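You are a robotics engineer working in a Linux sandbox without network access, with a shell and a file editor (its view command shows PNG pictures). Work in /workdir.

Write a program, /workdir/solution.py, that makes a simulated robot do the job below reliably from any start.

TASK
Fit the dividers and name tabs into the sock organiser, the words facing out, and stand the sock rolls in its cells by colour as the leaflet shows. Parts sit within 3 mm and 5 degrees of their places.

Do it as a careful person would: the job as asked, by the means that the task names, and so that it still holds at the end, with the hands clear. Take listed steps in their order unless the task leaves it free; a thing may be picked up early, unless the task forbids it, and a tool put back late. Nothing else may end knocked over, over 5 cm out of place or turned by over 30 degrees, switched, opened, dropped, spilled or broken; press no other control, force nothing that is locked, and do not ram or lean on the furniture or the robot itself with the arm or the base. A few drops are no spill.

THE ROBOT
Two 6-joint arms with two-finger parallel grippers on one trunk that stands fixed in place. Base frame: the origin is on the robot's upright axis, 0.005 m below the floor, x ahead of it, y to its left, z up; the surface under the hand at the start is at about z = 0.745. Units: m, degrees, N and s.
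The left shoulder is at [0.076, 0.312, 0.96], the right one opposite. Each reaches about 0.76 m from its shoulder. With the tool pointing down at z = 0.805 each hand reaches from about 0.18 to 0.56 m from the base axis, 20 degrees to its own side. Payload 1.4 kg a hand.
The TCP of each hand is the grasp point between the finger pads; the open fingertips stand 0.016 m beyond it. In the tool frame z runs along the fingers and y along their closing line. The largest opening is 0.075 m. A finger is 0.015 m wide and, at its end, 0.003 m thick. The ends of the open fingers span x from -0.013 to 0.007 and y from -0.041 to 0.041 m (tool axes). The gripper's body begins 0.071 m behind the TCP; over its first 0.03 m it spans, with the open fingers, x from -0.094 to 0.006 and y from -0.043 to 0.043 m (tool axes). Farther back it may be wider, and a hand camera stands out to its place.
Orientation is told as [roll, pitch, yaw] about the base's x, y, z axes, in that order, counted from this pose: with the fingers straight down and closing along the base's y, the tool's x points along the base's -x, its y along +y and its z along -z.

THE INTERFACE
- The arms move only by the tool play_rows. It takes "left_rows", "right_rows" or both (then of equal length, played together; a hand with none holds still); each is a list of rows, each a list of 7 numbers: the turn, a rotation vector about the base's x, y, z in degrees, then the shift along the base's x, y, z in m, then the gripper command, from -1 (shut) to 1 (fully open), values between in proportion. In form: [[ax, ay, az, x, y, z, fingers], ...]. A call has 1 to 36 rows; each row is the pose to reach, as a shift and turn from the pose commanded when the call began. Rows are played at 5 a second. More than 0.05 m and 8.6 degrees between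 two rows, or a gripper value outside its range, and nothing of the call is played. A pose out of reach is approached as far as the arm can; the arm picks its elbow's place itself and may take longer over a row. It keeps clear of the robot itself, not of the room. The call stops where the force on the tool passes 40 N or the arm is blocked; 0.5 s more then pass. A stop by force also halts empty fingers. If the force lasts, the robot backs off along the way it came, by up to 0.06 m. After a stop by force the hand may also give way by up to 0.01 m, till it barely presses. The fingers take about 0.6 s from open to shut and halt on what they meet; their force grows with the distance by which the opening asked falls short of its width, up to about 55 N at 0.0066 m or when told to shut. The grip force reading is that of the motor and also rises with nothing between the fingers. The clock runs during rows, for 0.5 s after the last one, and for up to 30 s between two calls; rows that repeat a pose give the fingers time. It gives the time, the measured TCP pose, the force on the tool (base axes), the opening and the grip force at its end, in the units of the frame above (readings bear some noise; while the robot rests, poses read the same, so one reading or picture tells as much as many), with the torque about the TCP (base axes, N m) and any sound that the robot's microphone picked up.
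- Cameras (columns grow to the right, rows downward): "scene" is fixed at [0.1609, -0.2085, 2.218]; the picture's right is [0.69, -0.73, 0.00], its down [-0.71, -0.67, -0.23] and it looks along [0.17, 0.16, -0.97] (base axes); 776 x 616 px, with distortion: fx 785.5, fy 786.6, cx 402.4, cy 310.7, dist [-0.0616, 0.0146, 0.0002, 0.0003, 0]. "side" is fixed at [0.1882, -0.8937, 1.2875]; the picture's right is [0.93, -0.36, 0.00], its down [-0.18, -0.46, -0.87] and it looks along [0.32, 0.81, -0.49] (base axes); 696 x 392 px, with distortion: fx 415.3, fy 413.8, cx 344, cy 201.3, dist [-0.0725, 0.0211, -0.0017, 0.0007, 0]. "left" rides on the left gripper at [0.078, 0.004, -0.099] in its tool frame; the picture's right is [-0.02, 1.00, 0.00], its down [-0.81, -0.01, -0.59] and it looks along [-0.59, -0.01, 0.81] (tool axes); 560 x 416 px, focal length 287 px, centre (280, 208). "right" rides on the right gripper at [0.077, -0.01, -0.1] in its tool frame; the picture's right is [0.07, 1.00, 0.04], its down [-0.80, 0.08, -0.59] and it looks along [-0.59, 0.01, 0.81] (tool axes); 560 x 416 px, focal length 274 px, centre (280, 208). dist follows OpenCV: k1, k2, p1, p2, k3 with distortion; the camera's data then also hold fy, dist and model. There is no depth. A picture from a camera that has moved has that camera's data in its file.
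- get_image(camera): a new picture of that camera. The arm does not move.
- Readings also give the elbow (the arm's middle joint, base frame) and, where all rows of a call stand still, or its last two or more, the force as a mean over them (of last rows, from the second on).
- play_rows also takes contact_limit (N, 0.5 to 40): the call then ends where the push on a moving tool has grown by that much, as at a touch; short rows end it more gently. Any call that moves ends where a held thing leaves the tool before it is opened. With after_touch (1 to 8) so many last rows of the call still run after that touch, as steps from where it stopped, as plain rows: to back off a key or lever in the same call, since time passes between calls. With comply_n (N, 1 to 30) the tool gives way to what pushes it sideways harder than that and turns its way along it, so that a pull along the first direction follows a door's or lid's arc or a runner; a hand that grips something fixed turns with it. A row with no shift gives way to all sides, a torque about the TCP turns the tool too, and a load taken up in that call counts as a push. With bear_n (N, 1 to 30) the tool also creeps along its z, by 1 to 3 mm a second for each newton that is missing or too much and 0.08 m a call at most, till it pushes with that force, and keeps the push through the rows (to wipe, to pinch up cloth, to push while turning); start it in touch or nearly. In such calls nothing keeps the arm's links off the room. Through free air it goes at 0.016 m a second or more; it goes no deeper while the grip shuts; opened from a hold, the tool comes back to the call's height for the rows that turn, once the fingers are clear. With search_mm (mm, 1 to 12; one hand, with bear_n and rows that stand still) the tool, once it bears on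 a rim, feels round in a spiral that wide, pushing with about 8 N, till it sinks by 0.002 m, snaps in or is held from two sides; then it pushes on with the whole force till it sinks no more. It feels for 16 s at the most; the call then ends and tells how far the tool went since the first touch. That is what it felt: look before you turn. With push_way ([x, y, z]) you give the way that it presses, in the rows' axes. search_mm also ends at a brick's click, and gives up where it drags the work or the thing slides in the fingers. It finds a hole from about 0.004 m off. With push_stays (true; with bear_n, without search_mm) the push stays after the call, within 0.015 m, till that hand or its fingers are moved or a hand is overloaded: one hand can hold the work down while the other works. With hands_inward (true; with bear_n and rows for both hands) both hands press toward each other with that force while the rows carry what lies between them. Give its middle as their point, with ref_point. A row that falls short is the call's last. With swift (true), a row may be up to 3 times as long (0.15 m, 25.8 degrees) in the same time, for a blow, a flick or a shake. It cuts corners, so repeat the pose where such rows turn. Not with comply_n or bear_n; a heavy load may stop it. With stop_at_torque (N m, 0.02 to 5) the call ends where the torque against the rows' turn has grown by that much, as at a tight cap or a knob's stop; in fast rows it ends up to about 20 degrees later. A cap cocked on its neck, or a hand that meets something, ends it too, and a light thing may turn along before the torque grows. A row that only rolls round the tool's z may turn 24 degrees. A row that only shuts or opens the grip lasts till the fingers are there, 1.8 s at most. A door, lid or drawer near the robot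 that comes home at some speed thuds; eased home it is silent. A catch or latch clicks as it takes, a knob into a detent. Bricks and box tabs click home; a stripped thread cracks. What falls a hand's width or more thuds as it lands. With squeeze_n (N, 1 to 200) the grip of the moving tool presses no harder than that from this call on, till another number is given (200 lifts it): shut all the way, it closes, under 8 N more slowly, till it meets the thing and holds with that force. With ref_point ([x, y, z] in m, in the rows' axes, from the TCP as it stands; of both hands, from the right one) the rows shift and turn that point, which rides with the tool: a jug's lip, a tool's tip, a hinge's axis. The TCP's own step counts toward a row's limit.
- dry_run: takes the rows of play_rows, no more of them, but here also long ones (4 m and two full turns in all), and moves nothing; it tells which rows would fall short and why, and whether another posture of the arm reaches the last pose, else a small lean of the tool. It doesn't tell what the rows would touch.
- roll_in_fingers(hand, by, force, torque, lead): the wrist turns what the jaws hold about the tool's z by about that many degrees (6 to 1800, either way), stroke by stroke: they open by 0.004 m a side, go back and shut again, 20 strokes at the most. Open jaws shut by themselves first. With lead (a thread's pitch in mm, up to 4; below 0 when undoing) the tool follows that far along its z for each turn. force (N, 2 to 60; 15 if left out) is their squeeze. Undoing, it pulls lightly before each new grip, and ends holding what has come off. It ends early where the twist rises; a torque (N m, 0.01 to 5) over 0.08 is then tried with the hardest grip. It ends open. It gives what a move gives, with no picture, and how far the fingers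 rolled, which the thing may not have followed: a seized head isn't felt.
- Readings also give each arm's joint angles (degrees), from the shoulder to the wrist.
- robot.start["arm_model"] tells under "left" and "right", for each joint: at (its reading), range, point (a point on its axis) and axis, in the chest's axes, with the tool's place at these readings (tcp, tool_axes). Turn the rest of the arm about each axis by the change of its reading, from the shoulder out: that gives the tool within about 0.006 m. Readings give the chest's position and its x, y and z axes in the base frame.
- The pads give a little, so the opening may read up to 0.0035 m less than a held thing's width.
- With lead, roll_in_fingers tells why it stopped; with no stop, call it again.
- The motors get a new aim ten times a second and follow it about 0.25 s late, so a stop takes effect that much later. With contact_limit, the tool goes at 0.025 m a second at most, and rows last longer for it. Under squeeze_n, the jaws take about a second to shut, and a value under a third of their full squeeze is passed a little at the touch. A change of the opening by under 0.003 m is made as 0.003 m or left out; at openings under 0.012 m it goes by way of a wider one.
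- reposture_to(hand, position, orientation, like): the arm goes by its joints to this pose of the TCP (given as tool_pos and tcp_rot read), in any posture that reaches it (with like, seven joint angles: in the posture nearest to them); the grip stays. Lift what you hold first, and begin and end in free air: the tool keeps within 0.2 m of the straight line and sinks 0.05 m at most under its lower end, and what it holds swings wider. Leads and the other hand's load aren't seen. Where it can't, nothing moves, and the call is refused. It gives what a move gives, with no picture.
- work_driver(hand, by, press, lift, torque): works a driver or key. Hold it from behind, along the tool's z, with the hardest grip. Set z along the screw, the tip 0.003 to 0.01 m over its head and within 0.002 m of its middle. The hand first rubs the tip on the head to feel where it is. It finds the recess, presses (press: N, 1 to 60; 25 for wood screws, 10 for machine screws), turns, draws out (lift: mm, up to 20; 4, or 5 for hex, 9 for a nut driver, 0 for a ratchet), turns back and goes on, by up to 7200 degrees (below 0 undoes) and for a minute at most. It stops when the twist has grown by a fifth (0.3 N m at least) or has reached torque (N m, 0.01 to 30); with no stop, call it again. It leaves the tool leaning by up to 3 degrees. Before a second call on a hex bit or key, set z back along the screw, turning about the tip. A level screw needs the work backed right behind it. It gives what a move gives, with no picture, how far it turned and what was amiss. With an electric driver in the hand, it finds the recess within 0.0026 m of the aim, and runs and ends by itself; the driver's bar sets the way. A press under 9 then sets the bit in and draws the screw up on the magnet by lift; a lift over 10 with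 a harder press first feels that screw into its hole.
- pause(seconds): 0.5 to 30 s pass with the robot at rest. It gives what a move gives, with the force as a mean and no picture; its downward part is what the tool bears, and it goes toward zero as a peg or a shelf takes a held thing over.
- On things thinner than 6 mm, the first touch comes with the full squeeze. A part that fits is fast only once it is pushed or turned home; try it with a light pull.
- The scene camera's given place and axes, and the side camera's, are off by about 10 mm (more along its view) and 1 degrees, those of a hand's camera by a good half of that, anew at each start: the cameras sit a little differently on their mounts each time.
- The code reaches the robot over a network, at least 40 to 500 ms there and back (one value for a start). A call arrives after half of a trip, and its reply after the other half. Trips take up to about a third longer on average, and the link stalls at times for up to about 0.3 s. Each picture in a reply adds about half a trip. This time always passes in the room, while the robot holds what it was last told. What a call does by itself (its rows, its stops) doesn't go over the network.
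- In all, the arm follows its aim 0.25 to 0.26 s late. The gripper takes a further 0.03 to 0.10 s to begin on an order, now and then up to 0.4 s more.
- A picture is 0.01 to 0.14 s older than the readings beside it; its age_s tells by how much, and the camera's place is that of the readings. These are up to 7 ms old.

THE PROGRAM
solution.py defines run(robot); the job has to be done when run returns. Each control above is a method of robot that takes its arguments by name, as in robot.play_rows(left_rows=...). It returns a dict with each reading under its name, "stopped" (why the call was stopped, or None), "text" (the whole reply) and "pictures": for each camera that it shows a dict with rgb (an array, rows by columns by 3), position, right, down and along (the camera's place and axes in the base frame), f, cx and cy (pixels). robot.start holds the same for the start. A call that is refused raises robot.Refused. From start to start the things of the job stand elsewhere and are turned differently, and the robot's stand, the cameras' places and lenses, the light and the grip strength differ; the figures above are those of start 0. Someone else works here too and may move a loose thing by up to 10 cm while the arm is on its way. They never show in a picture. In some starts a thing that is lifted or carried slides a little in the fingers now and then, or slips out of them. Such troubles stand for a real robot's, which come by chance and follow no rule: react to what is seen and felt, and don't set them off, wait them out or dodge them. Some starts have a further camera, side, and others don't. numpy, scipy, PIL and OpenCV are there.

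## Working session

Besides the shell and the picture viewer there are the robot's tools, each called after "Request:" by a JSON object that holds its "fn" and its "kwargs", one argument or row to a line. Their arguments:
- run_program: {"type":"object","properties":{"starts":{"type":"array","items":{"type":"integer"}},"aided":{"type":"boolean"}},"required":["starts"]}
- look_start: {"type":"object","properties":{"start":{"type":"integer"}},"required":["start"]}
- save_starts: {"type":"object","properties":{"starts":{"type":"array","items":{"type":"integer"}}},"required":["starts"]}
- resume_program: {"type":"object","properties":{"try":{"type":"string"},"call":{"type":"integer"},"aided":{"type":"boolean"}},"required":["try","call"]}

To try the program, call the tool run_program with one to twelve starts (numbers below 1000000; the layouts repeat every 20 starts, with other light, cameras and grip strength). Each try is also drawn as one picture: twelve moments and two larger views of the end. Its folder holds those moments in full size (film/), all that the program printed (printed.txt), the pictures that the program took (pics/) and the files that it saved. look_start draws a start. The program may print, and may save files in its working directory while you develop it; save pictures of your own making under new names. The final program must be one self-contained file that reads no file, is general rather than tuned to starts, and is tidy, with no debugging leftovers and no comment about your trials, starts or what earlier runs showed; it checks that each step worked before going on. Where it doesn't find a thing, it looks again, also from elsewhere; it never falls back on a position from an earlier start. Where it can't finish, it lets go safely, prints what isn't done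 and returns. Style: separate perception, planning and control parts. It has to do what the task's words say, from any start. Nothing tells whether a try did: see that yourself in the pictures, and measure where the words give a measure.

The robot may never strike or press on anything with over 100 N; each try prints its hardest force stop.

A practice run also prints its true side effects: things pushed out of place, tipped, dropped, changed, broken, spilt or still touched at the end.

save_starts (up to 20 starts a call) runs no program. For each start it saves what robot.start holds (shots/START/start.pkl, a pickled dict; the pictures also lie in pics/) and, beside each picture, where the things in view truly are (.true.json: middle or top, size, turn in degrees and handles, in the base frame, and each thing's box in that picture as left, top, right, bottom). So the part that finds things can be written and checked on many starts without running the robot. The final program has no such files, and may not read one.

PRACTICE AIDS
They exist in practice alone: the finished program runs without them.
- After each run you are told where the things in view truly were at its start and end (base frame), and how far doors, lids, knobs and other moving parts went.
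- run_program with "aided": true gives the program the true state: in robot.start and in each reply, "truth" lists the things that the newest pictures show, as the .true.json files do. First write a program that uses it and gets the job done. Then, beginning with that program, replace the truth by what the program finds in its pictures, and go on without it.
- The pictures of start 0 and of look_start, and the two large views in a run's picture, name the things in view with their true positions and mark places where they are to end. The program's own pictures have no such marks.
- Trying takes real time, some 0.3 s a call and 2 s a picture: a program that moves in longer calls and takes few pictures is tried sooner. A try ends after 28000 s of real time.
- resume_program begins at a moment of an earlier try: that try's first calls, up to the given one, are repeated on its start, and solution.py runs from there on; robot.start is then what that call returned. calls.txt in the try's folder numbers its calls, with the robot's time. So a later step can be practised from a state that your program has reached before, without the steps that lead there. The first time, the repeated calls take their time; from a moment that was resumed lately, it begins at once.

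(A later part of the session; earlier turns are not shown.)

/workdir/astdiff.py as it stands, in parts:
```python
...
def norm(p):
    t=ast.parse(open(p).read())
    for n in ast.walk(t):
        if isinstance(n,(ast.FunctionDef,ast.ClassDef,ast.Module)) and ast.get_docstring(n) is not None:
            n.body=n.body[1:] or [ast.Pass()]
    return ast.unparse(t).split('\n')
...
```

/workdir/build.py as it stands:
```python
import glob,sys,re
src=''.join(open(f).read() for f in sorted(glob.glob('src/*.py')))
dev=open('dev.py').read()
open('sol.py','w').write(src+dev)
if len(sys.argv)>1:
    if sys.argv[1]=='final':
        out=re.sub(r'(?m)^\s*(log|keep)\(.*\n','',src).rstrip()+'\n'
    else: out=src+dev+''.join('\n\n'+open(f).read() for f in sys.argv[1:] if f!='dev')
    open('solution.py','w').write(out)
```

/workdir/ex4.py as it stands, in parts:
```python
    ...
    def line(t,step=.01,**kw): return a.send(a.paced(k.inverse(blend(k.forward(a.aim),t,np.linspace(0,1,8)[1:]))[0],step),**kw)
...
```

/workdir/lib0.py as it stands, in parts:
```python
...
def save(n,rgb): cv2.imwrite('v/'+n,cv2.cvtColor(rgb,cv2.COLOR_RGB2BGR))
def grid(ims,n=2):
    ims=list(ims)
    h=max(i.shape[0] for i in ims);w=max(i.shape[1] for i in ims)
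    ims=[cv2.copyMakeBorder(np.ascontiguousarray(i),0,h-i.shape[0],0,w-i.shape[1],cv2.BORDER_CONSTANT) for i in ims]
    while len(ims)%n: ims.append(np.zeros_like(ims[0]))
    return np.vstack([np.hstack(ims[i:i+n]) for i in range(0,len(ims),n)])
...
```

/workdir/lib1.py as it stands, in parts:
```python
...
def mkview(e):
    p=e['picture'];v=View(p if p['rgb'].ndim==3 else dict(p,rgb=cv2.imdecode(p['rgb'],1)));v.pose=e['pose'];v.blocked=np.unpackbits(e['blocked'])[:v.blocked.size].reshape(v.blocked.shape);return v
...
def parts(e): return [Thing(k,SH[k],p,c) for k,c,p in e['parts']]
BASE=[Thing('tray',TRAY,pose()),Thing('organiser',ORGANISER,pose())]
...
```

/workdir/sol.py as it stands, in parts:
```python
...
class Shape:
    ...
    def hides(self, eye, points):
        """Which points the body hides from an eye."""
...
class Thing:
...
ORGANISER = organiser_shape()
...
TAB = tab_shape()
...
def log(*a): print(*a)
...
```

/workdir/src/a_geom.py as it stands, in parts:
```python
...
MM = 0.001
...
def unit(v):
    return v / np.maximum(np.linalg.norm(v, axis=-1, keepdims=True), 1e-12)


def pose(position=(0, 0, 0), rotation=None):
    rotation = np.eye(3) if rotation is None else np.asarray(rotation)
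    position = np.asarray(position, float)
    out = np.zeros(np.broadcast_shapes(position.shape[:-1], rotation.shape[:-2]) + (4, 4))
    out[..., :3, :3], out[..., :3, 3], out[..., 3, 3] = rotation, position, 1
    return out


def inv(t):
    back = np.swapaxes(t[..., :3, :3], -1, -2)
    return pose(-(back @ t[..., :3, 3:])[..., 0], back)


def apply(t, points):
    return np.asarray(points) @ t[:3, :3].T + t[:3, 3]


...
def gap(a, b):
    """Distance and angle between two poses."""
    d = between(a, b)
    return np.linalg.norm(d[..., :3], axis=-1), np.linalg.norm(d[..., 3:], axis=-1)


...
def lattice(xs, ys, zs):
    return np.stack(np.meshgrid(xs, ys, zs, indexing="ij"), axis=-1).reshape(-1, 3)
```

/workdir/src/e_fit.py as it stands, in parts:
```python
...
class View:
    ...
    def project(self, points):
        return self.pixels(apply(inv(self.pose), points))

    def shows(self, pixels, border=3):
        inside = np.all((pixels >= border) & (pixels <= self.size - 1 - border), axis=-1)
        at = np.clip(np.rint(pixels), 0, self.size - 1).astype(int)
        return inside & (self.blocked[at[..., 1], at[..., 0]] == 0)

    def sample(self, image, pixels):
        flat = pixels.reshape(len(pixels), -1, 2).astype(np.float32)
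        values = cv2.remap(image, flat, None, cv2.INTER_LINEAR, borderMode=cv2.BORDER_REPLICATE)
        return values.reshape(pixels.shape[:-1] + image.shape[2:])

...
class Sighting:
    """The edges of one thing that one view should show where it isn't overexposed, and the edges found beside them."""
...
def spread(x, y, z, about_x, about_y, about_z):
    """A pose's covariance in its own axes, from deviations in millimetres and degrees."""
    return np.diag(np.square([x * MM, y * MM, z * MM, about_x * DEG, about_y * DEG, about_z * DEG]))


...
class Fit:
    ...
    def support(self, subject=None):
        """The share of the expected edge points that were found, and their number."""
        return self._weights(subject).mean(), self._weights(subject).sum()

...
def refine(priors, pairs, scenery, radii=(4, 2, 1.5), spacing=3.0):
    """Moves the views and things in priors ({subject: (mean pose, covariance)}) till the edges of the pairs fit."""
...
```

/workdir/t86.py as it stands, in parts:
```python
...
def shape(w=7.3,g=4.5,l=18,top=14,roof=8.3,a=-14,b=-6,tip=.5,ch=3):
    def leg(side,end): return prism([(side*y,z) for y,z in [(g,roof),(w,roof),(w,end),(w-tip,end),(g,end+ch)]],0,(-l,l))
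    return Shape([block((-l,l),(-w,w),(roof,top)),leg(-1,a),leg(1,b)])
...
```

Request:
{"fn": "run_program", "kwargs": {
  "starts": [203,204,205,206,208,211]
}}

```text
start 203: the program ran to its end; ended at 1285 s after 828 calls; force stops 0; side effects: none; picture: runs/026_start203/film.png
truly, at the start (base frame, m): sock organiser middle [0.491, 0.076, 0.779], turned -87.0 degrees; short divider middle [0.496, -0.107, 0.775], turned -178.0 degrees; short divider middle [0.5, -0.13, 0.775], turned -177.0 degrees; short divider middle [0.495, -0.155, 0.775], turned 180.0 degrees; long divider middle [0.504, -0.214, 0.775], turned -177.0 degrees; long divider middle [0.506, -0.256, 0.775], turned -177.0 degrees; yellow name tab middle [0.508, -0.313, 0.771], turned -87.0 degrees; orange name tab middle [0.593, -0.309, 0.771], turned -87.0 degrees; green name tab middle [0.377, -0.341, 0.763], turned -165.0 degrees; yellow sock roll middle [0.606, 0.357, 0.784], turned -164.0 degrees; yellow sock roll middle [0.366, 0.416, 0.784], turned -140.0 degrees; blue sock roll middle [0.541, 0.232, 0.784], turned -105.0 degrees; blue sock roll middle [0.522, 0.321, 0.784], turned -166.0 degrees; white sock roll middle [0.463, 0.243, 0.784], turned 108.0 degrees; white sock roll middle [0.606, 0.475, 0.784], turned 104.0 degrees; red sock roll middle [0.455, 0.41, 0.784], turned -172.0 degrees
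truly, at the end (base frame, m): sock organiser middle [0.491, 0.077, 0.779], turned -87.0 degrees; short divider middle [0.424, 0.074, 0.783], turned -88.0 degrees; short divider middle [0.491, 0.077, 0.783], turned -88.0 degrees; short divider middle [0.558, 0.079, 0.783], turned -88.0 degrees; long divider middle [0.492, 0.043, 0.783], turned -177.0 degrees; long divider middle [0.49, 0.11, 0.783], turned -177.0 degrees; yellow name tab middle [0.353, 0.137, 0.797], turned -88.0 degrees; orange name tab middle [0.356, 0.07, 0.797], turned -88.0 degrees; green name tab middle [0.358, 0.004, 0.797], turned -88.0 degrees; yellow sock roll middle [0.389, 0.139, 0.792], turned 146.0 degrees; yellow sock roll middle [0.456, 0.143, 0.792], turned -21.0 degrees; blue sock roll middle [0.523, 0.146, 0.792], turned -116.0 degrees; blue sock roll middle [0.588, 0.147, 0.792], turned 84.0 degrees; white sock roll middle [0.457, 0.076, 0.792], turned 88.0 degrees; white sock roll middle [0.39, 0.071, 0.792], turned 134.0 degrees; red sock roll middle [0.594, 0.08, 0.792], turned 152.0 degrees
Setback: the red sock roll has shifted.
Setback: the red sock roll has shifted.
Done: the dividers, name tabs and sock rolls were all seen in their places.

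start 204: the program ran to its end; ended at 1410 s after 758 calls; force stops 0; side effects: none; picture: runs/026_start204/film.png
truly, at the start (base frame, m): sock organiser middle [0.4, 0.093, 0.779], turned -85.0 degrees; short divider middle [0.414, -0.072, 0.775], turned -176.0 degrees; short divider middle [0.418, -0.113, 0.775], turned -175.0 degrees; short divider middle [0.422, -0.155, 0.775], turned -175.0 degrees; long divider middle [0.425, -0.197, 0.775], turned -175.0 degrees; long divider middle [0.429, -0.239, 0.775], turned -175.0 degrees; yellow name tab middle [0.434, -0.296, 0.771], turned -85.0 degrees; orange name tab middle [0.518, -0.288, 0.771], turned -85.0 degrees; green name tab middle [0.349, -0.303, 0.771], turned -85.0 degrees; yellow sock roll middle [0.263, 0.338, 0.784], turned 170.0 degrees; yellow sock roll middle [0.339, 0.433, 0.784], turned -159.0 degrees; blue sock roll middle [0.496, 0.422, 0.784], turned 99.0 degrees; blue sock roll middle [0.35, 0.329, 0.784], turned -102.0 degrees; white sock roll middle [0.266, 0.231, 0.784], turned -93.0 degrees; white sock roll middle [0.408, 0.369, 0.784], turned -143.0 degrees; red sock roll middle [0.269, 0.427, 0.784], turned 106.0 degrees
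truly, at the end (base frame, m): sock organiser middle [0.4, 0.093, 0.779], turned -85.0 degrees; short divider middle [0.334, 0.087, 0.783], turned -85.0 degrees; short divider middle [0.4, 0.093, 0.783], turned -85.0 degrees; short divider middle [0.467, 0.098, 0.783], turned -85.0 degrees; long divider middle [0.397, 0.126, 0.783], turned -175.0 degrees; long divider middle [0.404, 0.059, 0.783], turned -175.0 degrees; yellow name tab middle [0.26, 0.148, 0.797], turned -85.0 degrees; orange name tab middle [0.265, 0.081, 0.797], turned -85.0 degrees; green name tab middle [0.271, 0.013, 0.797], turned -85.0 degrees; yellow sock roll middle [0.293, 0.15, 0.792], turned 100.0 degrees; yellow sock roll middle [0.36, 0.157, 0.792], turned -169.0 degrees; blue sock roll middle [0.427, 0.16, 0.792], turned -161.0 degrees; blue sock roll middle [0.494, 0.167, 0.792], turned -61.0 degrees; white sock roll middle [0.3, 0.086, 0.792], turned -43.0 degrees; white sock roll middle [0.366, 0.091, 0.792], turned -14.0 degrees; red sock roll middle [0.433, 0.097, 0.792], turned -94.0 degrees
Not done: the long divider in the left grooves.

start 205: the program ran to its end; ended at 1774 s after 1096 calls; force stops 0; side effects: none; picture: runs/026_start205/film.png
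truly, at the start (base frame, m): sock organiser middle [0.511, -0.007, 0.775], turned -96.0 degrees; short divider middle [0.494, -0.171, 0.771], turned 174.0 degrees; short divider middle [0.49, -0.213, 0.771], turned 174.0 degrees; short divider middle [0.485, -0.255, 0.771], turned 174.0 degrees; long divider middle [0.481, -0.296, 0.771], turned 174.0 degrees; long divider middle [0.476, -0.338, 0.771], turned 174.0 degrees; yellow name tab middle [0.461, -0.452, 0.75], turned -18.0 degrees; orange name tab middle [0.551, -0.364, 0.756], turned -6.0 degrees; green name tab middle [0.325, -0.383, 0.759], turned 71.0 degrees; yellow sock roll middle [0.406, 0.261, 0.78], turned -47.0 degrees; yellow sock roll middle [0.491, 0.244, 0.78], turned -128.0 degrees; blue sock roll middle [0.643, 0.167, 0.78], turned -39.0 degrees; blue sock roll middle [0.523, 0.335, 0.78], turned -115.0 degrees; white sock roll middle [0.397, 0.161, 0.78], turned -67.0 degrees; white sock roll middle [0.751, 0.388, 0.774], turned 125.0 degrees; red sock roll middle [0.611, 0.319, 0.78], turned -36.0 degrees
truly, at the end (base frame, m): sock organiser middle [0.511, -0.007, 0.775], turned -96.0 degrees; short divider middle [0.445, 0.0, 0.779], turned -96.0 degrees; short divider middle [0.511, -0.007, 0.779], turned -96.0 degrees; short divider middle [0.578, -0.014, 0.779], turned -96.0 degrees; long divider middle [0.508, -0.04, 0.779], turned 174.0 degrees; long divider middle [0.515, 0.027, 0.779], turned 174.0 degrees; yellow name tab middle [0.384, 0.073, 0.793], turned -97.0 degrees; orange name tab middle [0.376, 0.007, 0.793], turned -96.0 degrees; green name tab middle [0.369, -0.061, 0.793], turned -96.0 degrees; yellow sock roll middle [0.485, 0.065, 0.788], turned -87.0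 degrees; yellow sock roll middle [0.418, 0.071, 0.788], turned -149.0 degrees; blue sock roll middle [0.551, 0.057, 0.788], turned -70.0 degrees; blue sock roll middle [0.618, 0.049, 0.788], turned -126.0 degrees; white sock roll middle [0.479, -0.004, 0.788], turned -168.0 degrees; white sock roll middle [0.41, 0.002, 0.788], turned 134.0 degrees; red sock roll middle [0.544, -0.01, 0.788], turned -78.0 degrees
Done: the dividers, name tabs and sock rolls were all seen in their places.

start 206: the program ran to its end; ended at 1340 s after 856 calls; force stops 0; side effects: none; picture: runs/026_start206/film.png
truly, at the start (base frame, m): sock organiser middle [0.434, 0.02, 0.764], turned -91.0 degrees; short divider middle [0.43, -0.145, 0.76], turned 179.0 degrees; short divider middle [0.429, -0.187, 0.76], turned 179.0 degrees; short divider middle [0.428, -0.229, 0.76], turned 179.0 degrees; long divider middle [0.427, -0.271, 0.76], turned 179.0 degrees; long divider middle [0.426, -0.313, 0.76], turned 179.0 degrees; yellow name tab middle [0.457, -0.399, 0.75], turned -128.0 degrees; orange name tab middle [0.51, -0.372, 0.756], turned -91.0 degrees; green name tab middle [0.301, -0.386, 0.747], turned -175.0 degrees; yellow sock roll middle [0.492, 0.354, 0.769], turned -53.0 degrees; yellow sock roll middle [0.414, 0.264, 0.769], turned 10.0 degrees; blue sock roll middle [0.335, 0.343, 0.769], turned -85.0 degrees; blue sock roll middle [0.499, 0.272, 0.769], turned 164.0 degrees; white sock roll middle [0.404, 0.186, 0.769], turned -173.0 degrees; white sock roll middle [0.734, 0.324, 0.763], turned 100.0 degrees; red sock roll middle [0.306, 0.197, 0.769], turned -50.0 degrees
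truly, at the end (base frame, m): sock organiser middle [0.434, 0.02, 0.764], turned -91.0 degrees; short divider middle [0.367, 0.021, 0.768], turned -91.0 degrees; short divider middle [0.433, 0.02, 0.768], turned -91.0 degrees; short divider middle [0.5, 0.018, 0.768], turned -91.0 degrees; long divider middle [0.435, 0.053, 0.768], turned 179.0 degrees; long divider middle [0.433, -0.013, 0.768], turned 179.0 degrees; yellow name tab middle [0.3, 0.09, 0.782], turned -92.0 degrees; orange name tab middle [0.298, 0.023, 0.782], turned 89.0 degrees; green name tab middle [0.296, -0.045, 0.782], turned -91.0 degrees; yellow sock roll middle [0.333, 0.089, 0.777], turned 36.0 degrees; yellow sock roll middle [0.402, 0.089, 0.777], turned -52.0 degrees; blue sock roll middle [0.469, 0.087, 0.777], turned 105.0 degrees; blue sock roll middle [0.536, 0.083, 0.777], turned 163.0 degrees; white sock roll middle [0.401, 0.02, 0.777], turned 156.0 degrees; white sock roll middle [0.332, 0.022, 0.777], turned 70.0 degrees; red sock roll middle [0.468, 0.019, 0.777], turned 140.0 degrees
Done: the dividers, name tabs and sock rolls were all seen in their places.

start 208: the program ran to its end; ended at 1423 s after 862 calls; force stops 0; side effects: none; picture: runs/026_start208/film.png
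truly, at the start (base frame, m): sock organiser middle [0.448, 0.055, 0.773], turned -96.0 degrees; short divider middle [0.432, -0.11, 0.769], turned 174.0 degrees; short divider middle [0.428, -0.151, 0.769], turned 174.0 degrees; short divider middle [0.424, -0.193, 0.769], turned 174.0 degrees; long divider middle [0.419, -0.235, 0.769], turned 174.0 degrees; long divider middle [0.415, -0.277, 0.769], turned 174.0 degrees; yellow name tab middle [0.371, -0.316, 0.754], turned 84.0 degrees; orange name tab middle [0.517, -0.396, 0.755], turned -93.0 degrees; green name tab middle [0.262, -0.323, 0.756], turned 89.0 degrees; yellow sock roll middle [0.446, 0.447, 0.778], turned -92.0 degrees; yellow sock roll middle [0.378, 0.438, 0.778], turned 175.0 degrees; blue sock roll middle [0.685, 0.197, 0.772], turned 43.0 degrees; blue sock roll middle [0.534, 0.314, 0.778], turned -123.0 degrees; white sock roll middle [0.417, 0.319, 0.778], turned -67.0 degrees; white sock roll middle [0.345, 0.315, 0.778], turned -39.0 degrees; red sock roll middle [0.526, 0.214, 0.778], turned -172.0 degrees
truly, at the end (base frame, m): sock organiser middle [0.448, 0.055, 0.773], turned -96.0 degrees; short divider middle [0.382, 0.061, 0.777], turned -96.0 degrees; short divider middle [0.448, 0.054, 0.777], turned -96.0 degrees; short divider middle [0.515, 0.047, 0.777], turned -96.0 degrees; long divider middle [0.445, 0.021, 0.777], turned 174.0 degrees; long divider middle [0.452, 0.088, 0.777], turned 174.0 degrees; yellow name tab middle [0.32, 0.134, 0.791], turned -96.0 degrees; orange name tab middle [0.313, 0.068, 0.791], turned -96.0 degrees; green name tab middle [0.307, 0.001, 0.791], turned -96.0 degrees; yellow sock roll middle [0.354, 0.131, 0.786], turned 148.0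 degrees; yellow sock roll middle [0.422, 0.124, 0.786], turned 175.0 degrees; blue sock roll middle [0.487, 0.12, 0.786], turned -17.0 degrees; blue sock roll middle [0.555, 0.111, 0.786], turned -144.0 degrees; white sock roll middle [0.415, 0.059, 0.786], turned 153.0 degrees; white sock roll middle [0.348, 0.065, 0.786], turned -169.0 degrees; red sock roll middle [0.482, 0.051, 0.786], turned 117.0 degrees
Setback: the short divider has shifted.
Done: the dividers, name tabs and sock rolls were all seen in their places.

start 211: the program ran to its end; ended at 1759 s after 1156 calls; force stops 0; side effects: none; picture: runs/026_start211/film.png
truly, at the start (base frame, m): sock organiser middle [0.522, 0.022, 0.765], turned -88.0 degrees; short divider middle [0.527, -0.143, 0.761], turned -178.0 degrees; short divider middle [0.528, -0.185, 0.761], turned -178.0 degrees; short divider middle [0.518, -0.243, 0.761], turned -179.0 degrees; long divider middle [0.531, -0.269, 0.761], turned -178.0 degrees; long divider middle [0.532, -0.311, 0.761], turned -179.0 degrees; yellow name tab middle [0.475, -0.467, 0.74], turned 146.0 degrees; orange name tab middle [0.619, -0.365, 0.757], turned -88.0 degrees; green name tab middle [0.389, -0.399, 0.751], turned 180.0 degrees; yellow sock roll middle [0.479, 0.269, 0.77], turned -109.0 degrees; yellow sock roll middle [0.457, 0.186, 0.77], turned 94.0 degrees; blue sock roll middle [0.566, 0.349, 0.77], turned -97.0 degrees; blue sock roll middle [0.392, 0.18, 0.77], turned -20.0 degrees; white sock roll middle [0.549, 0.268, 0.77], turned 135.0 degrees; white sock roll middle [0.706, 0.409, 0.764], turned -129.0 degrees; red sock roll middle [0.639, 0.212, 0.77], turned 104.0 degrees
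truly, at the end (base frame, m): sock organiser middle [0.522, 0.022, 0.765], turned -88.0 degrees; short divider middle [0.522, 0.022, 0.769], turned -88.0 degrees; short divider middle [0.589, 0.024, 0.769], turned 92.0 degrees; short divider middle [0.455, 0.02, 0.769], turned -88.0 degrees; long divider middle [0.52, 0.056, 0.769], turned -178.0 degrees; long divider middle [0.523, -0.011, 0.769], turned -178.0 degrees; yellow name tab middle [0.385, 0.084, 0.783], turned -88.0 degrees; orange name tab middle [0.386, 0.018, 0.783], turned -88.0 degrees; green name tab middle [0.389, -0.05, 0.783], turned -89.0 degrees; yellow sock roll middle [0.419, 0.086, 0.778], turned -121.0 degrees; yellow sock roll middle [0.487, 0.086, 0.778], turned 85.0 degrees; blue sock roll middle [0.555, 0.09, 0.778], turned -130.0 degrees; blue sock roll middle [0.621, 0.091, 0.778], turned -30.0 degrees; white sock roll middle [0.489, 0.021, 0.778], turned 85.0 degrees; white sock roll middle [0.422, 0.021, 0.778], turned -100.0 degrees; red sock roll middle [0.555, 0.024, 0.778], turned 75.0 degrees
Setback: the teal sock roll can't be set down as it now sits in the fingers.
Done: the dividers, name tabs and sock rolls were all seen in their places.
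```

View /workdir/runs/026_start206/film.png

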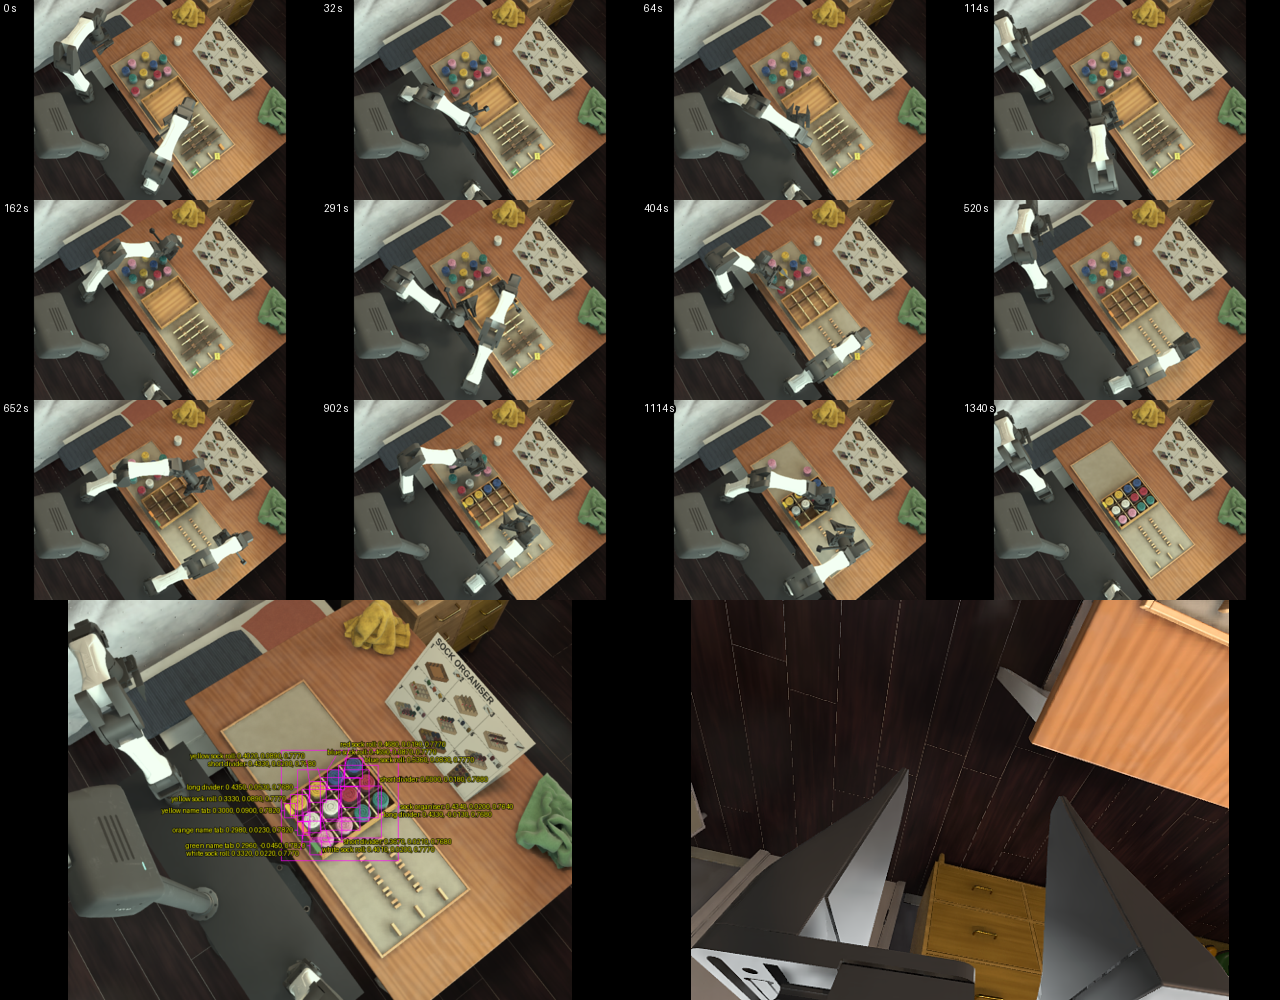

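```bash
cd /workdir && ls runs/026_start206 runs/026_start206/pics | head -30; ls runs/026_start206/pics | wc -l; cat dev.py full.py; ls *.py | tr '\n' ' '; df -h . | tail -1
```

```text
runs/026_start206:
calls.txt
film
film.png
pics
printed.txt
solution.py

runs/026_start206/pics:
000_left.json
000_left.png
000_right.json
000_right.png
000_scene.json
000_scene.png
000_side.json
000_side.png
004_scene.json
004_scene.png
007_left.json
007_left.png
008_scene.json
008_scene.png
011_left.json
011_left.png
012_scene.json
012_scene.png
015_left.json
015_left.png
016_scene.json
486


import pickle,time
np.set_printoptions(precision=2,suppress=True,linewidth=170)
KEPT=[]
def log(*a): print(*a)
def keep(name,view,**more):
    KEPT.append(dict(name=name,picture=dict(rgb=cv2.imencode('.png',view.rgb)[1],f=view.focal[0],fy=view.focal[1],cx=view.centre[0]+.5,cy=view.centre[1]+.5,dist=view.dist,position=view.told[:3,3],right=view.told[:3,0],down=view.told[:3,1],along=view.told[:3,2]),pose=view.pose,blocked=np.packbits(view.blocked),**more))
_run=run
def run(robot):
    try: _run(robot)
    except Exception:
        import traceback;print(traceback.format_exc())
    finally:
        import resource;print('peak MB',resource.getrusage(0).ru_maxrss//1024)
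        pickle.dump(KEPT,open('log.pkl','wb'));print('cpu',time.process_time(),'\n'*3000)
applywraps.py astdiff.py ba.py brief.py build.py dev.py drop.py e1.py e10.py e11.py e12.py e13.py e14.py e2.py e3.py e4.py e5.py e6.py e7.py e8.py e9.py ed.py ex1.py ex2.py ex3.py ex4.py ex5.py ex6.py ex7.py ex7b.py ex8.py ex9.py ex_base.py full.py kin0.py lib0.py lib1.py longs.py mem.py mk7.py shake.py show.py sol.py solution.py t1.py t10.py t11.py t12.py t13.py t14.py t15.py t16.py t17.py t18.py t19.py t2.py t20.py t21.py t22.py t23.py t24.py t24b.py t25.py t26.py t27.py t28.py t29.py t3.py t30.py t31.py t32.py t33.py t34.py t35.py t36.py t37.py t38.py t39.py t4.py t40.py t41.py t42.py t43.py t44.py t45.py t46.py t47.py t48.py t49.py t5.py t50.py t51.py t52.py t53.py t54.py t55.py t56.py t57.py t58.py t59.py t6.py t60.py t61.py t62.py t63.py t64.py t65.py t66.py t67.py t68.py t69.py t7.py t70.py t71.py t72.py t73.py t74.py t75.py t76.py t77.py t78.py t79.py t8.py t80.py t81.py t82.py t83.py t84.py t85.py t86.py t87.py t88.py t9.py unused.py zoom.py /dev/vda        252G   15G   67G  19% /
```

```bash
cd /workdir && cat runs/026_start206/pics/007_left.json; echo; cat > crop.py <<'E'
import sys,glob,json,cv2,numpy as np
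run,lo,hi=sys.argv[1],int(sys.argv[2]),int(sys.argv[3]); p=np.array(eval(sys.argv[4])); half=float(sys.argv[5]) if len(sys.argv)>5 else .045
tiles=[]
for f in sorted(glob.glob(f'runs/{run}/pics/*.json'),key=lambda f:int(f.split('/')[-1].split('_')[0])):
    n=int(f.split('/')[-1].split('_')[0])
    if not lo<=n<=hi or 'scene' in f or 'side' in f: continue
    j=json.load(open(f)); d=p-np.array(j['position']); x,y,z=(d@np.array(j[k]) for k in('right','down','along'))
    if not 0.05<z<0.36: continue
    u,v=j['cx']+j['f']*x/z,j['cy']+j['f']*y/z
    if not(10<u<550 and 10<v<406): continue
    r=int(j['f']*half/z); im=cv2.getRectSubPix(cv2.imread(f[:-4]+'png'),(2*r,2*r),(u,v))
    im=cv2.resize(im,(200,200),interpolation=cv2.INTER_CUBIC); cv2.putText(im,f.split('/')[-1][:-5],(2,12),0,.45,(255,255,255)); tiles.append(im)
print(len(tiles)); tiles=tiles[:30] if len(tiles)<=30 else [tiles[int(k)] for k in np.linspace(0,len(tiles)-1,30)]
while len(tiles)%6: tiles.append(0*tiles[0])
cv2.imwrite(sys.argv[6] if len(sys.argv)>6 else 'crop.png',np.vstack([np.hstack(tiles[k:k+6]) for k in range(0,len(tiles),6)]))
E
python3 crop.py 026_start206 0 330 "[0.51,-0.372,0.756]" .045 crop_a.png; python3 crop.py 026_start206 240 900 "[0.298,0.023,0.782]" .05 crop_b.png
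```

```text
{"position": [0.317, 0.0138, 1.0488], "right": [-0.3309, 0.938, -0.104], "down": [0.7057, 0.319, 0.6325], "along": [0.6264, 0.1359, -0.7676], "f": 257.3, "cx": 280.0, "cy": 208.0, "age_s": 0.025}
17
41
```

View /workdir/crop_a.png

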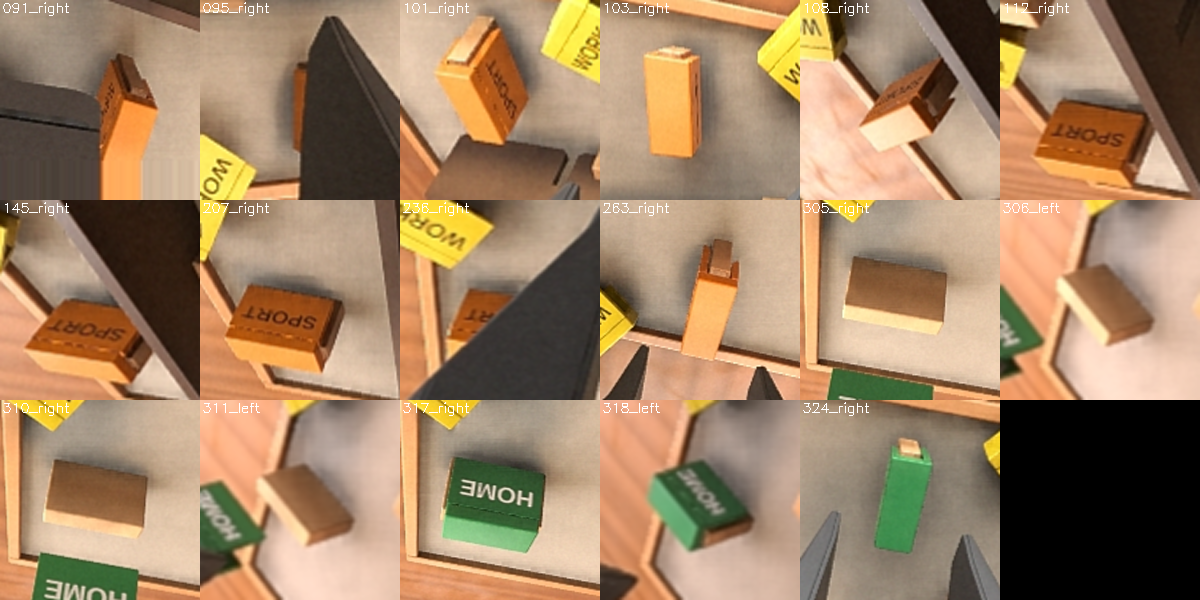

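View /workdir/crop_b.png

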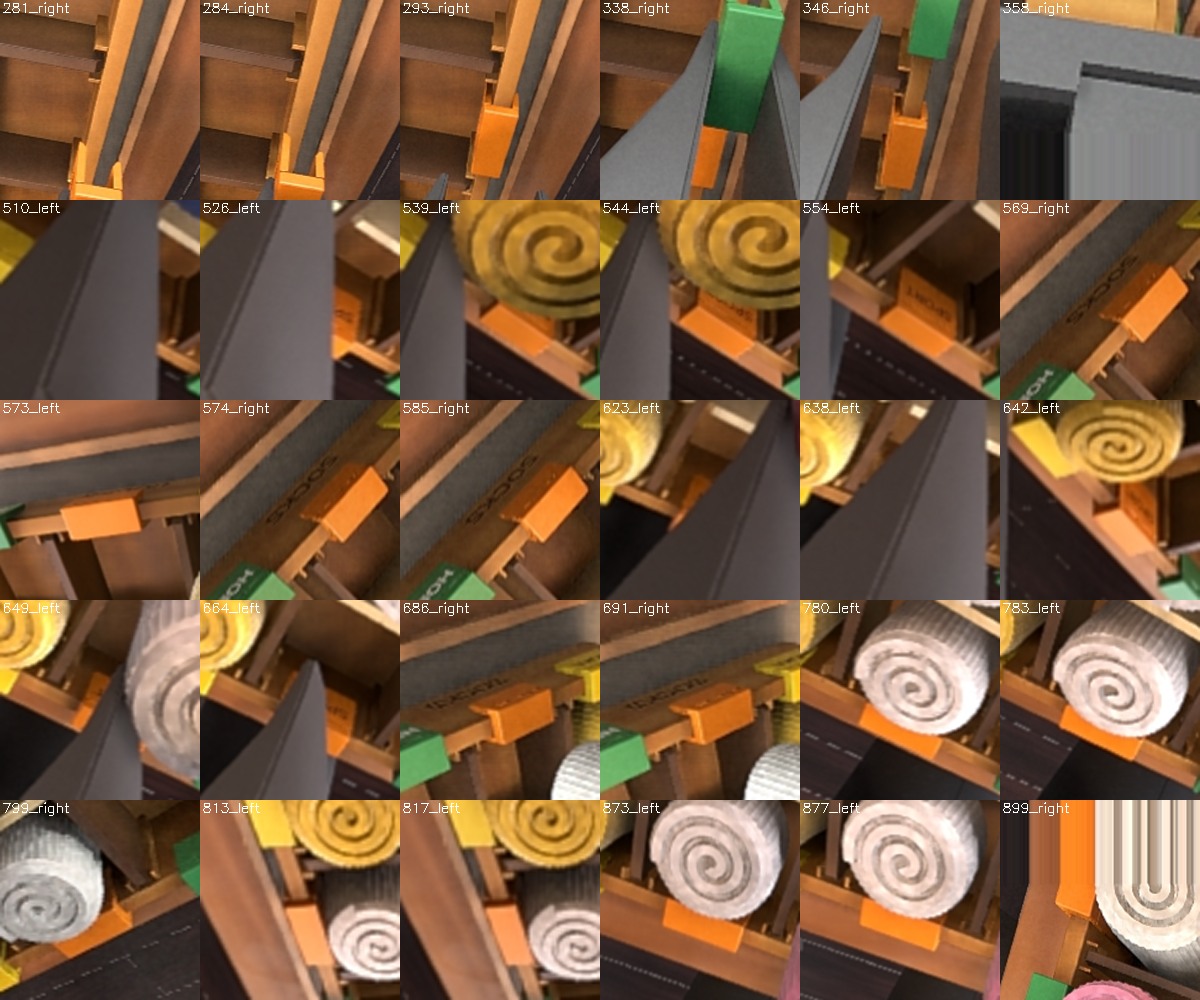

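```bash
cd /workdir && python3 build.py full.py && grep -n "keep(" src/*.py | cut -c1-420 && cat lib1.py | head -40 && cat zoom.py | head -30 && ls runs/*/log.pkl | wc -l
```

```text
src/l_crew.py:79:        keep("scene", view, org=self.scene.organiser.pose, parts=[(t.kind, t.colour, t.pose) for t in self.scene.parts if t.found])
src/l_crew.py:125:        keep("look", view, side=arm.side, first=(arm.calibration.first_foot, arm.calibration.first_seat), q=arm.q, play=arm.play, aim=arm.aim, tool=arm.tool, opening=arm.opening, cov=6 * fit.covariance[view], share=share, count=count, org=scene.organiser.pose, parts=[(t.kind, t.colour, t.pose) for t in self.scene.parts if t.found], t=arm.reply['t'])
from lib0 import *
from sol import *
import time
def draw(v,things,scen=None,k=2,col=(0,255,0),sp=3):
    im=up(v.rgb,k)
    b=cv2.resize(v.blocked,im.shape[1::-1],interpolation=cv2.INTER_NEAREST);im[cv2.morphologyEx(b,cv2.MORPH_GRADIENT,np.ones((2,2)))>0]=(255,0,255)
    for t in things:
        s=Sighting(v,t,scen if scen is not None else things,sp)
        for x,y in (v.project(apply(t.pose,s.points))+.5)*k-.5: cv2.circle(im,(int(round(x)),int(round(y))),1 if k>=2 else 0,col,-1)
    return im
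def true_world(i):
    o,R=org(i);W=pose(o,R)
    th=[Thing('tray',TRAY,pose()),Thing('organiser',ORGANISER,pose())]
    for t in truth(i):
        if 'div' in t['name']: th.append(Thing(t['name'],SHORT_DIVIDER if 'short' in t['name'] else LONG_DIVIDER,inv(W)@level(*t['centre'],t['yaw']*DEG)))
    return W,th
def mmdeg(d): return (np.asarray(d)/np.r_[MM,MM,MM,DEG,DEG,DEG]).round(2)
def mkview(e):
    p=e['picture'];v=View(p if p['rgb'].ndim==3 else dict(p,rgb=cv2.imdecode(p['rgb'],1)));v.pose=e['pose'];v.blocked=np.unpackbits(e['blocked'])[:v.blocked.size].reshape(v.blocked.shape);return v
def crop(v,p,mm=32,out=200,im=None,k=1):
    c=v.project(np.array([p]))[0];r=mm*MM*v.focal[0]/apply(inv(v.pose),p)[2]
    s=out/2/r;im=v.rgb if im is None else im
    return cv2.warpAffine(im,np.array([[s/k,0,out/2-s*c[0]+s*(.5/k-.5)],[0,s/k,out/2-s*c[1]+s*(.5/k-.5)]]),(out,out),flags=cv2.INTER_CUBIC)
def cropdraw(v,p,things,scen,mm=32,out=200,col=(255,0,255)):
    im=crop(v,p,mm,out);c=v.project(np.array([p]))[0];s=out/2/(mm*MM*v.focal[0]/apply(inv(v.pose),p)[2])
    for t in things:
        S=Sighting(v,t,scen,2)
        for x,y in (v.project(apply(t.pose,S.points))-c)*s+out/2: cv2.circle(im,(int(round(x)),int(round(y))),1 if out>=260 else 0,col,-1)
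    return im
def ideal(i):
    s=st(i);W,th=true_world(i);cal={}
    for side in('left','right'):
        c=Calibration(Kinematics(s,side),inv(W),inv(rd(s,side))@View(s['pictures'][side]).told);cal[side]=c
    return W,th,cal
def tilt(T): return round(float(np.arccos(np.clip(-T[2,2],-1,1))/DEG))
SH={'short divider':SHORT_DIVIDER,'long divider':LONG_DIVIDER,'name tab':TAB,'sock roll':ROLL}
def parts(e): return [Thing(k,SH[k],p,c) for k,c,p in e['parts']]
BASE=[Thing('tray',TRAY,pose()),Thing('organiser',ORGANISER,pose())]
class FakeRobot:
    class Refused(Exception): pass
# zoom.py RUN mm out n[:x,y,z | :side] ...   crop around the tool of a side (default: the picture's own) or a point; parts of the NEXT entry are drawn with suffix +
from lib1 import *
import sys
L=runlog(sys.argv[1]+'/');mm=float(sys.argv[2]);out=int(sys.argv[3]);ims=[];at=None
for a in sys.argv[4:]:
    n,_,w=a.partition(':');d=n.count('+');n=int(n.strip('+'));e=L[n];v=mkview(e);at=w or at or e['side']
    p=np.array(eval(at))*MM if ',' in at else apply([x for x in L[:n+1] if x.get('side')==at][-1]['tool'],(0,0,.012))
    P=parts(L[n+d-1]) if d else [];B=[BASE[0],Thing('o',ORGANISER,e['org'])]
    im=cropdraw(v,p,P,B+P,mm,out);cv2.putText(im,a[:8],(3,14),0,.5,(255,255,0));ims.append(im)
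save('a.png',grid(ims,min(len(ims),1400//out)))
66
```

Request:
{"fn": "run_program", "kwargs": {
  "starts": [206,204]
}}

```text
start 206: the program ran to its end; ended at 1204 s after 770 calls; force stops 0; side effects: none; picture: runs/027_start206/film.png
truly, at the start (base frame, m): sock organiser middle [0.434, 0.02, 0.764], turned -91.0 degrees; short divider middle [0.43, -0.145, 0.76], turned 179.0 degrees; short divider middle [0.429, -0.187, 0.76], turned 179.0 degrees; short divider middle [0.428, -0.229, 0.76], turned 179.0 degrees; long divider middle [0.427, -0.271, 0.76], turned 179.0 degrees; long divider middle [0.426, -0.313, 0.76], turned 179.0 degrees; yellow name tab middle [0.457, -0.399, 0.75], turned -128.0 degrees; orange name tab middle [0.51, -0.372, 0.756], turned -91.0 degrees; green name tab middle [0.301, -0.386, 0.747], turned -175.0 degrees; yellow sock roll middle [0.492, 0.354, 0.769], turned -53.0 degrees; yellow sock roll middle [0.414, 0.264, 0.769], turned 10.0 degrees; blue sock roll middle [0.335, 0.343, 0.769], turned -85.0 degrees; blue sock roll middle [0.499, 0.272, 0.769], turned 164.0 degrees; white sock roll middle [0.404, 0.186, 0.769], turned -173.0 degrees; white sock roll middle [0.734, 0.324, 0.763], turned 100.0 degrees; red sock roll middle [0.306, 0.197, 0.769], turned -50.0 degrees
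truly, at the end (base frame, m): sock organiser middle [0.434, 0.02, 0.764], turned -91.0 degrees; short divider middle [0.367, 0.021, 0.768], turned -92.0 degrees; short divider middle [0.434, 0.02, 0.768], turned -92.0 degrees; short divider middle [0.501, 0.018, 0.768], turned -91.0 degrees; long divider middle [0.434, -0.013, 0.768], turned 179.0 degrees; long divider middle [0.436, 0.054, 0.768], turned 179.0 degrees; yellow name tab middle [0.3, 0.09, 0.782], turned -92.0 degrees; orange name tab middle [0.298, 0.022, 0.782], turned -91.0 degrees; green name tab middle [0.297, -0.045, 0.782], turned -91.0 degrees; yellow sock roll middle [0.334, 0.088, 0.777], turned 36.0 degrees; yellow sock roll middle [0.401, 0.088, 0.777], turned -31.0 degrees; blue sock roll middle [0.469, 0.087, 0.777], turned 104.0 degrees; blue sock roll middle [0.536, 0.084, 0.777], turned 163.0 degrees; white sock roll middle [0.4, 0.021, 0.777], turned 155.0 degrees; white sock roll middle [0.332, 0.024, 0.777], turned 59.0 degrees; red sock roll middle [0.533, 0.017, 0.777], turned -12.0 degrees

start 204: the program ran to its end; ended at 1305 s after 727 calls; force stops 0; side effects: none; picture: runs/027_start204/film.png
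truly, at the start (base frame, m): sock organiser middle [0.4, 0.093, 0.779], turned -85.0 degrees; short divider middle [0.414, -0.072, 0.775], turned -176.0 degrees; short divider middle [0.418, -0.113, 0.775], turned -175.0 degrees; short divider middle [0.422, -0.155, 0.775], turned -175.0 degrees; long divider middle [0.425, -0.197, 0.775], turned -175.0 degrees; long divider middle [0.429, -0.239, 0.775], turned -175.0 degrees; yellow name tab middle [0.434, -0.296, 0.771], turned -85.0 degrees; orange name tab middle [0.518, -0.288, 0.771], turned -85.0 degrees; green name tab middle [0.349, -0.303, 0.771], turned -85.0 degrees; yellow sock roll middle [0.263, 0.338, 0.784], turned 170.0 degrees; yellow sock roll middle [0.339, 0.433, 0.784], turned -159.0 degrees; blue sock roll middle [0.496, 0.422, 0.784], turned 99.0 degrees; blue sock roll middle [0.35, 0.329, 0.784], turned -102.0 degrees; white sock roll middle [0.266, 0.231, 0.784], turned -93.0 degrees; white sock roll middle [0.408, 0.369, 0.784], turned -143.0 degrees; red sock roll middle [0.269, 0.427, 0.784], turned 106.0 degrees
truly, at the end (base frame, m): sock organiser middle [0.4, 0.093, 0.779], turned -85.0 degrees; short divider middle [0.334, 0.087, 0.783], turned -85.0 degrees; short divider middle [0.401, 0.092, 0.783], turned -85.0 degrees; short divider middle [0.467, 0.098, 0.783], turned -85.0 degrees; long divider middle [0.403, 0.059, 0.783], turned -175.0 degrees; long divider middle [0.398, 0.126, 0.783], turned -175.0 degrees; yellow name tab middle [0.259, 0.148, 0.797], turned -85.0 degrees; orange name tab middle [0.264, 0.081, 0.797], turned -85.0 degrees; green name tab middle [0.271, 0.014, 0.797], turned -85.0 degrees; yellow sock roll middle [0.294, 0.15, 0.792], turned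 100.0 degrees; yellow sock roll middle [0.36, 0.157, 0.792], turned -169.0 degrees; blue sock roll middle [0.427, 0.16, 0.792], turned -162.0 degrees; blue sock roll middle [0.493, 0.168, 0.792], turned -72.0 degrees; white sock roll middle [0.3, 0.086, 0.792], turned -43.0 degrees; white sock roll middle [0.367, 0.092, 0.792], turned -134.0 degrees; red sock roll middle [0.433, 0.096, 0.792], turned 36.0 degrees
```

```bash
cd /workdir && grep -n "def runlog" -A4 lib1.py; grep -n "def grid\|def save" -A3 lib0.py | head -12; cat > t90.py <<'E'
from lib1 import *
import glob,pickle
out=[]
for f in sorted(glob.glob('runs/02[2-7]*/log.pkl')):
    L=pickle.load(open(f,'rb'));run=f.split('/')[1]
    for n,e in enumerate(L):
        if e['name']!='look' or e['share']<.38: continue
        P=parts(e);tabs=[t for t in P if t.shape is TAB and gap(t.pose,e['pose'])[0]<.42]
        if not tabs: continue
        v=mkview(e);sc=[BASE[0],Thing('o',ORGANISER,e['org'])]+P
        for t in tabs:
            if apply(inv(v.pose),t.pose[:3,3])[2]<.05 or len(Sighting(v,t,sc))<25: continue
            fit=refine({t:(t.pose,spread(1,1,1,1,1,1))},[(v,t)],sc)
            if fit.support()[0]<.42: continue
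            eye=apply(inv(t.pose),v.pose[:3,3]);side=np.sign(eye[1])
            g=lattice(np.arange(-20,20.1,.5),[side*7.5],np.arange(-16,16.1,.5))*MM
            w=apply(t.pose,g);px=v.project(w);vis=v.shows(px)
            for o in sc:
                if o is not t: vis&=~o.shape.hides(apply(inv(o.pose),v.pose[:3,3]),apply(inv(o.pose),w))
            out.append(dict(run=run,n=n,colour=t.colour,eye=eye,side=side,rgb=v.sample(v.rgb,px).reshape(81,65,3),vis=vis.reshape(81,65),px=px.reshape(81,65,2).astype(np.float32)[[0,80,40,40],[32,32,0,64]],grain=v.grain,f=v.focal[0],sup=fit.support()[0]))
    print(run,len(out),end='; ',flush=True)
pickle.dump(out,open('faces.pkl','wb'))
E
timeout 570 python3 t90.py
```

```text
11:def save(n,rgb): cv2.imwrite('v/'+n,cv2.cvtColor(rgb,cv2.COLOR_RGB2BGR))
12:def grid(ims,n=2):
13-    ims=list(ims)
14-    h=max(i.shape[0] for i in ims);w=max(i.shape[1] for i in ims)
15-    ims=[cv2.copyMakeBorder(np.ascontiguousarray(i),0,h-i.shape[0],0,w-i.shape[1],cv2.BORDER_CONSTANT) for i in ims]
022_start169 193; 022_start170 432; 022_start172 612; 022_start173 875; 022_start174 1034; 022_start175 1220; 023_start160 1414; 023_start161 1571; 023_start162 1799; 023_start167 2061; 023_start176 2236; 023_start179 2459; 024_start167 2681; 024_start169 2883; 024_start176 3069; 024_start179 3268; 025_start160 3515; 025_start161 3745; 025_start174 4038; 025_start175 4285; 027_start204 4440; 027_start206 4627; 
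```

```bash
cd /workdir && cat > t91.py <<'E'
from lib1 import *
import pickle
F=pickle.load(open('faces.pkl','rb'));ims=[]
for side in(-1,1):
  for c in('yellow','orange','green'):
    S=[e for e in F if e['colour']==c and e['side']==side and abs(unit(e['eye'])[1])>.45 and e['vis'][4:-4,4:-4].mean()>.97 and np.linalg.norm(e['eye'])<.3]
    m=np.mean([e['rgb'] for e in S],axis=0).transpose(1,0,2)[::-1].astype(np.uint8)
    im=cv2.resize(m,None,fx=4,fy=4,interpolation=cv2.INTER_CUBIC)
    for z in range(-15,16,5): y=int((16-z)*8+2);cv2.line(im,(0,y),(8,y),(255,255,255));cv2.putText(im,str(z),(8,y+4),0,.35,(255,255,255))
    ims.append(im);print(side,c,len(S))
save('a.png',grid(ims,3))
E
python3 t91.py
```

```text
-1 yellow 112
-1 orange 131
-1 green 131
1 yellow 12
1 orange 32
1 green 38
```

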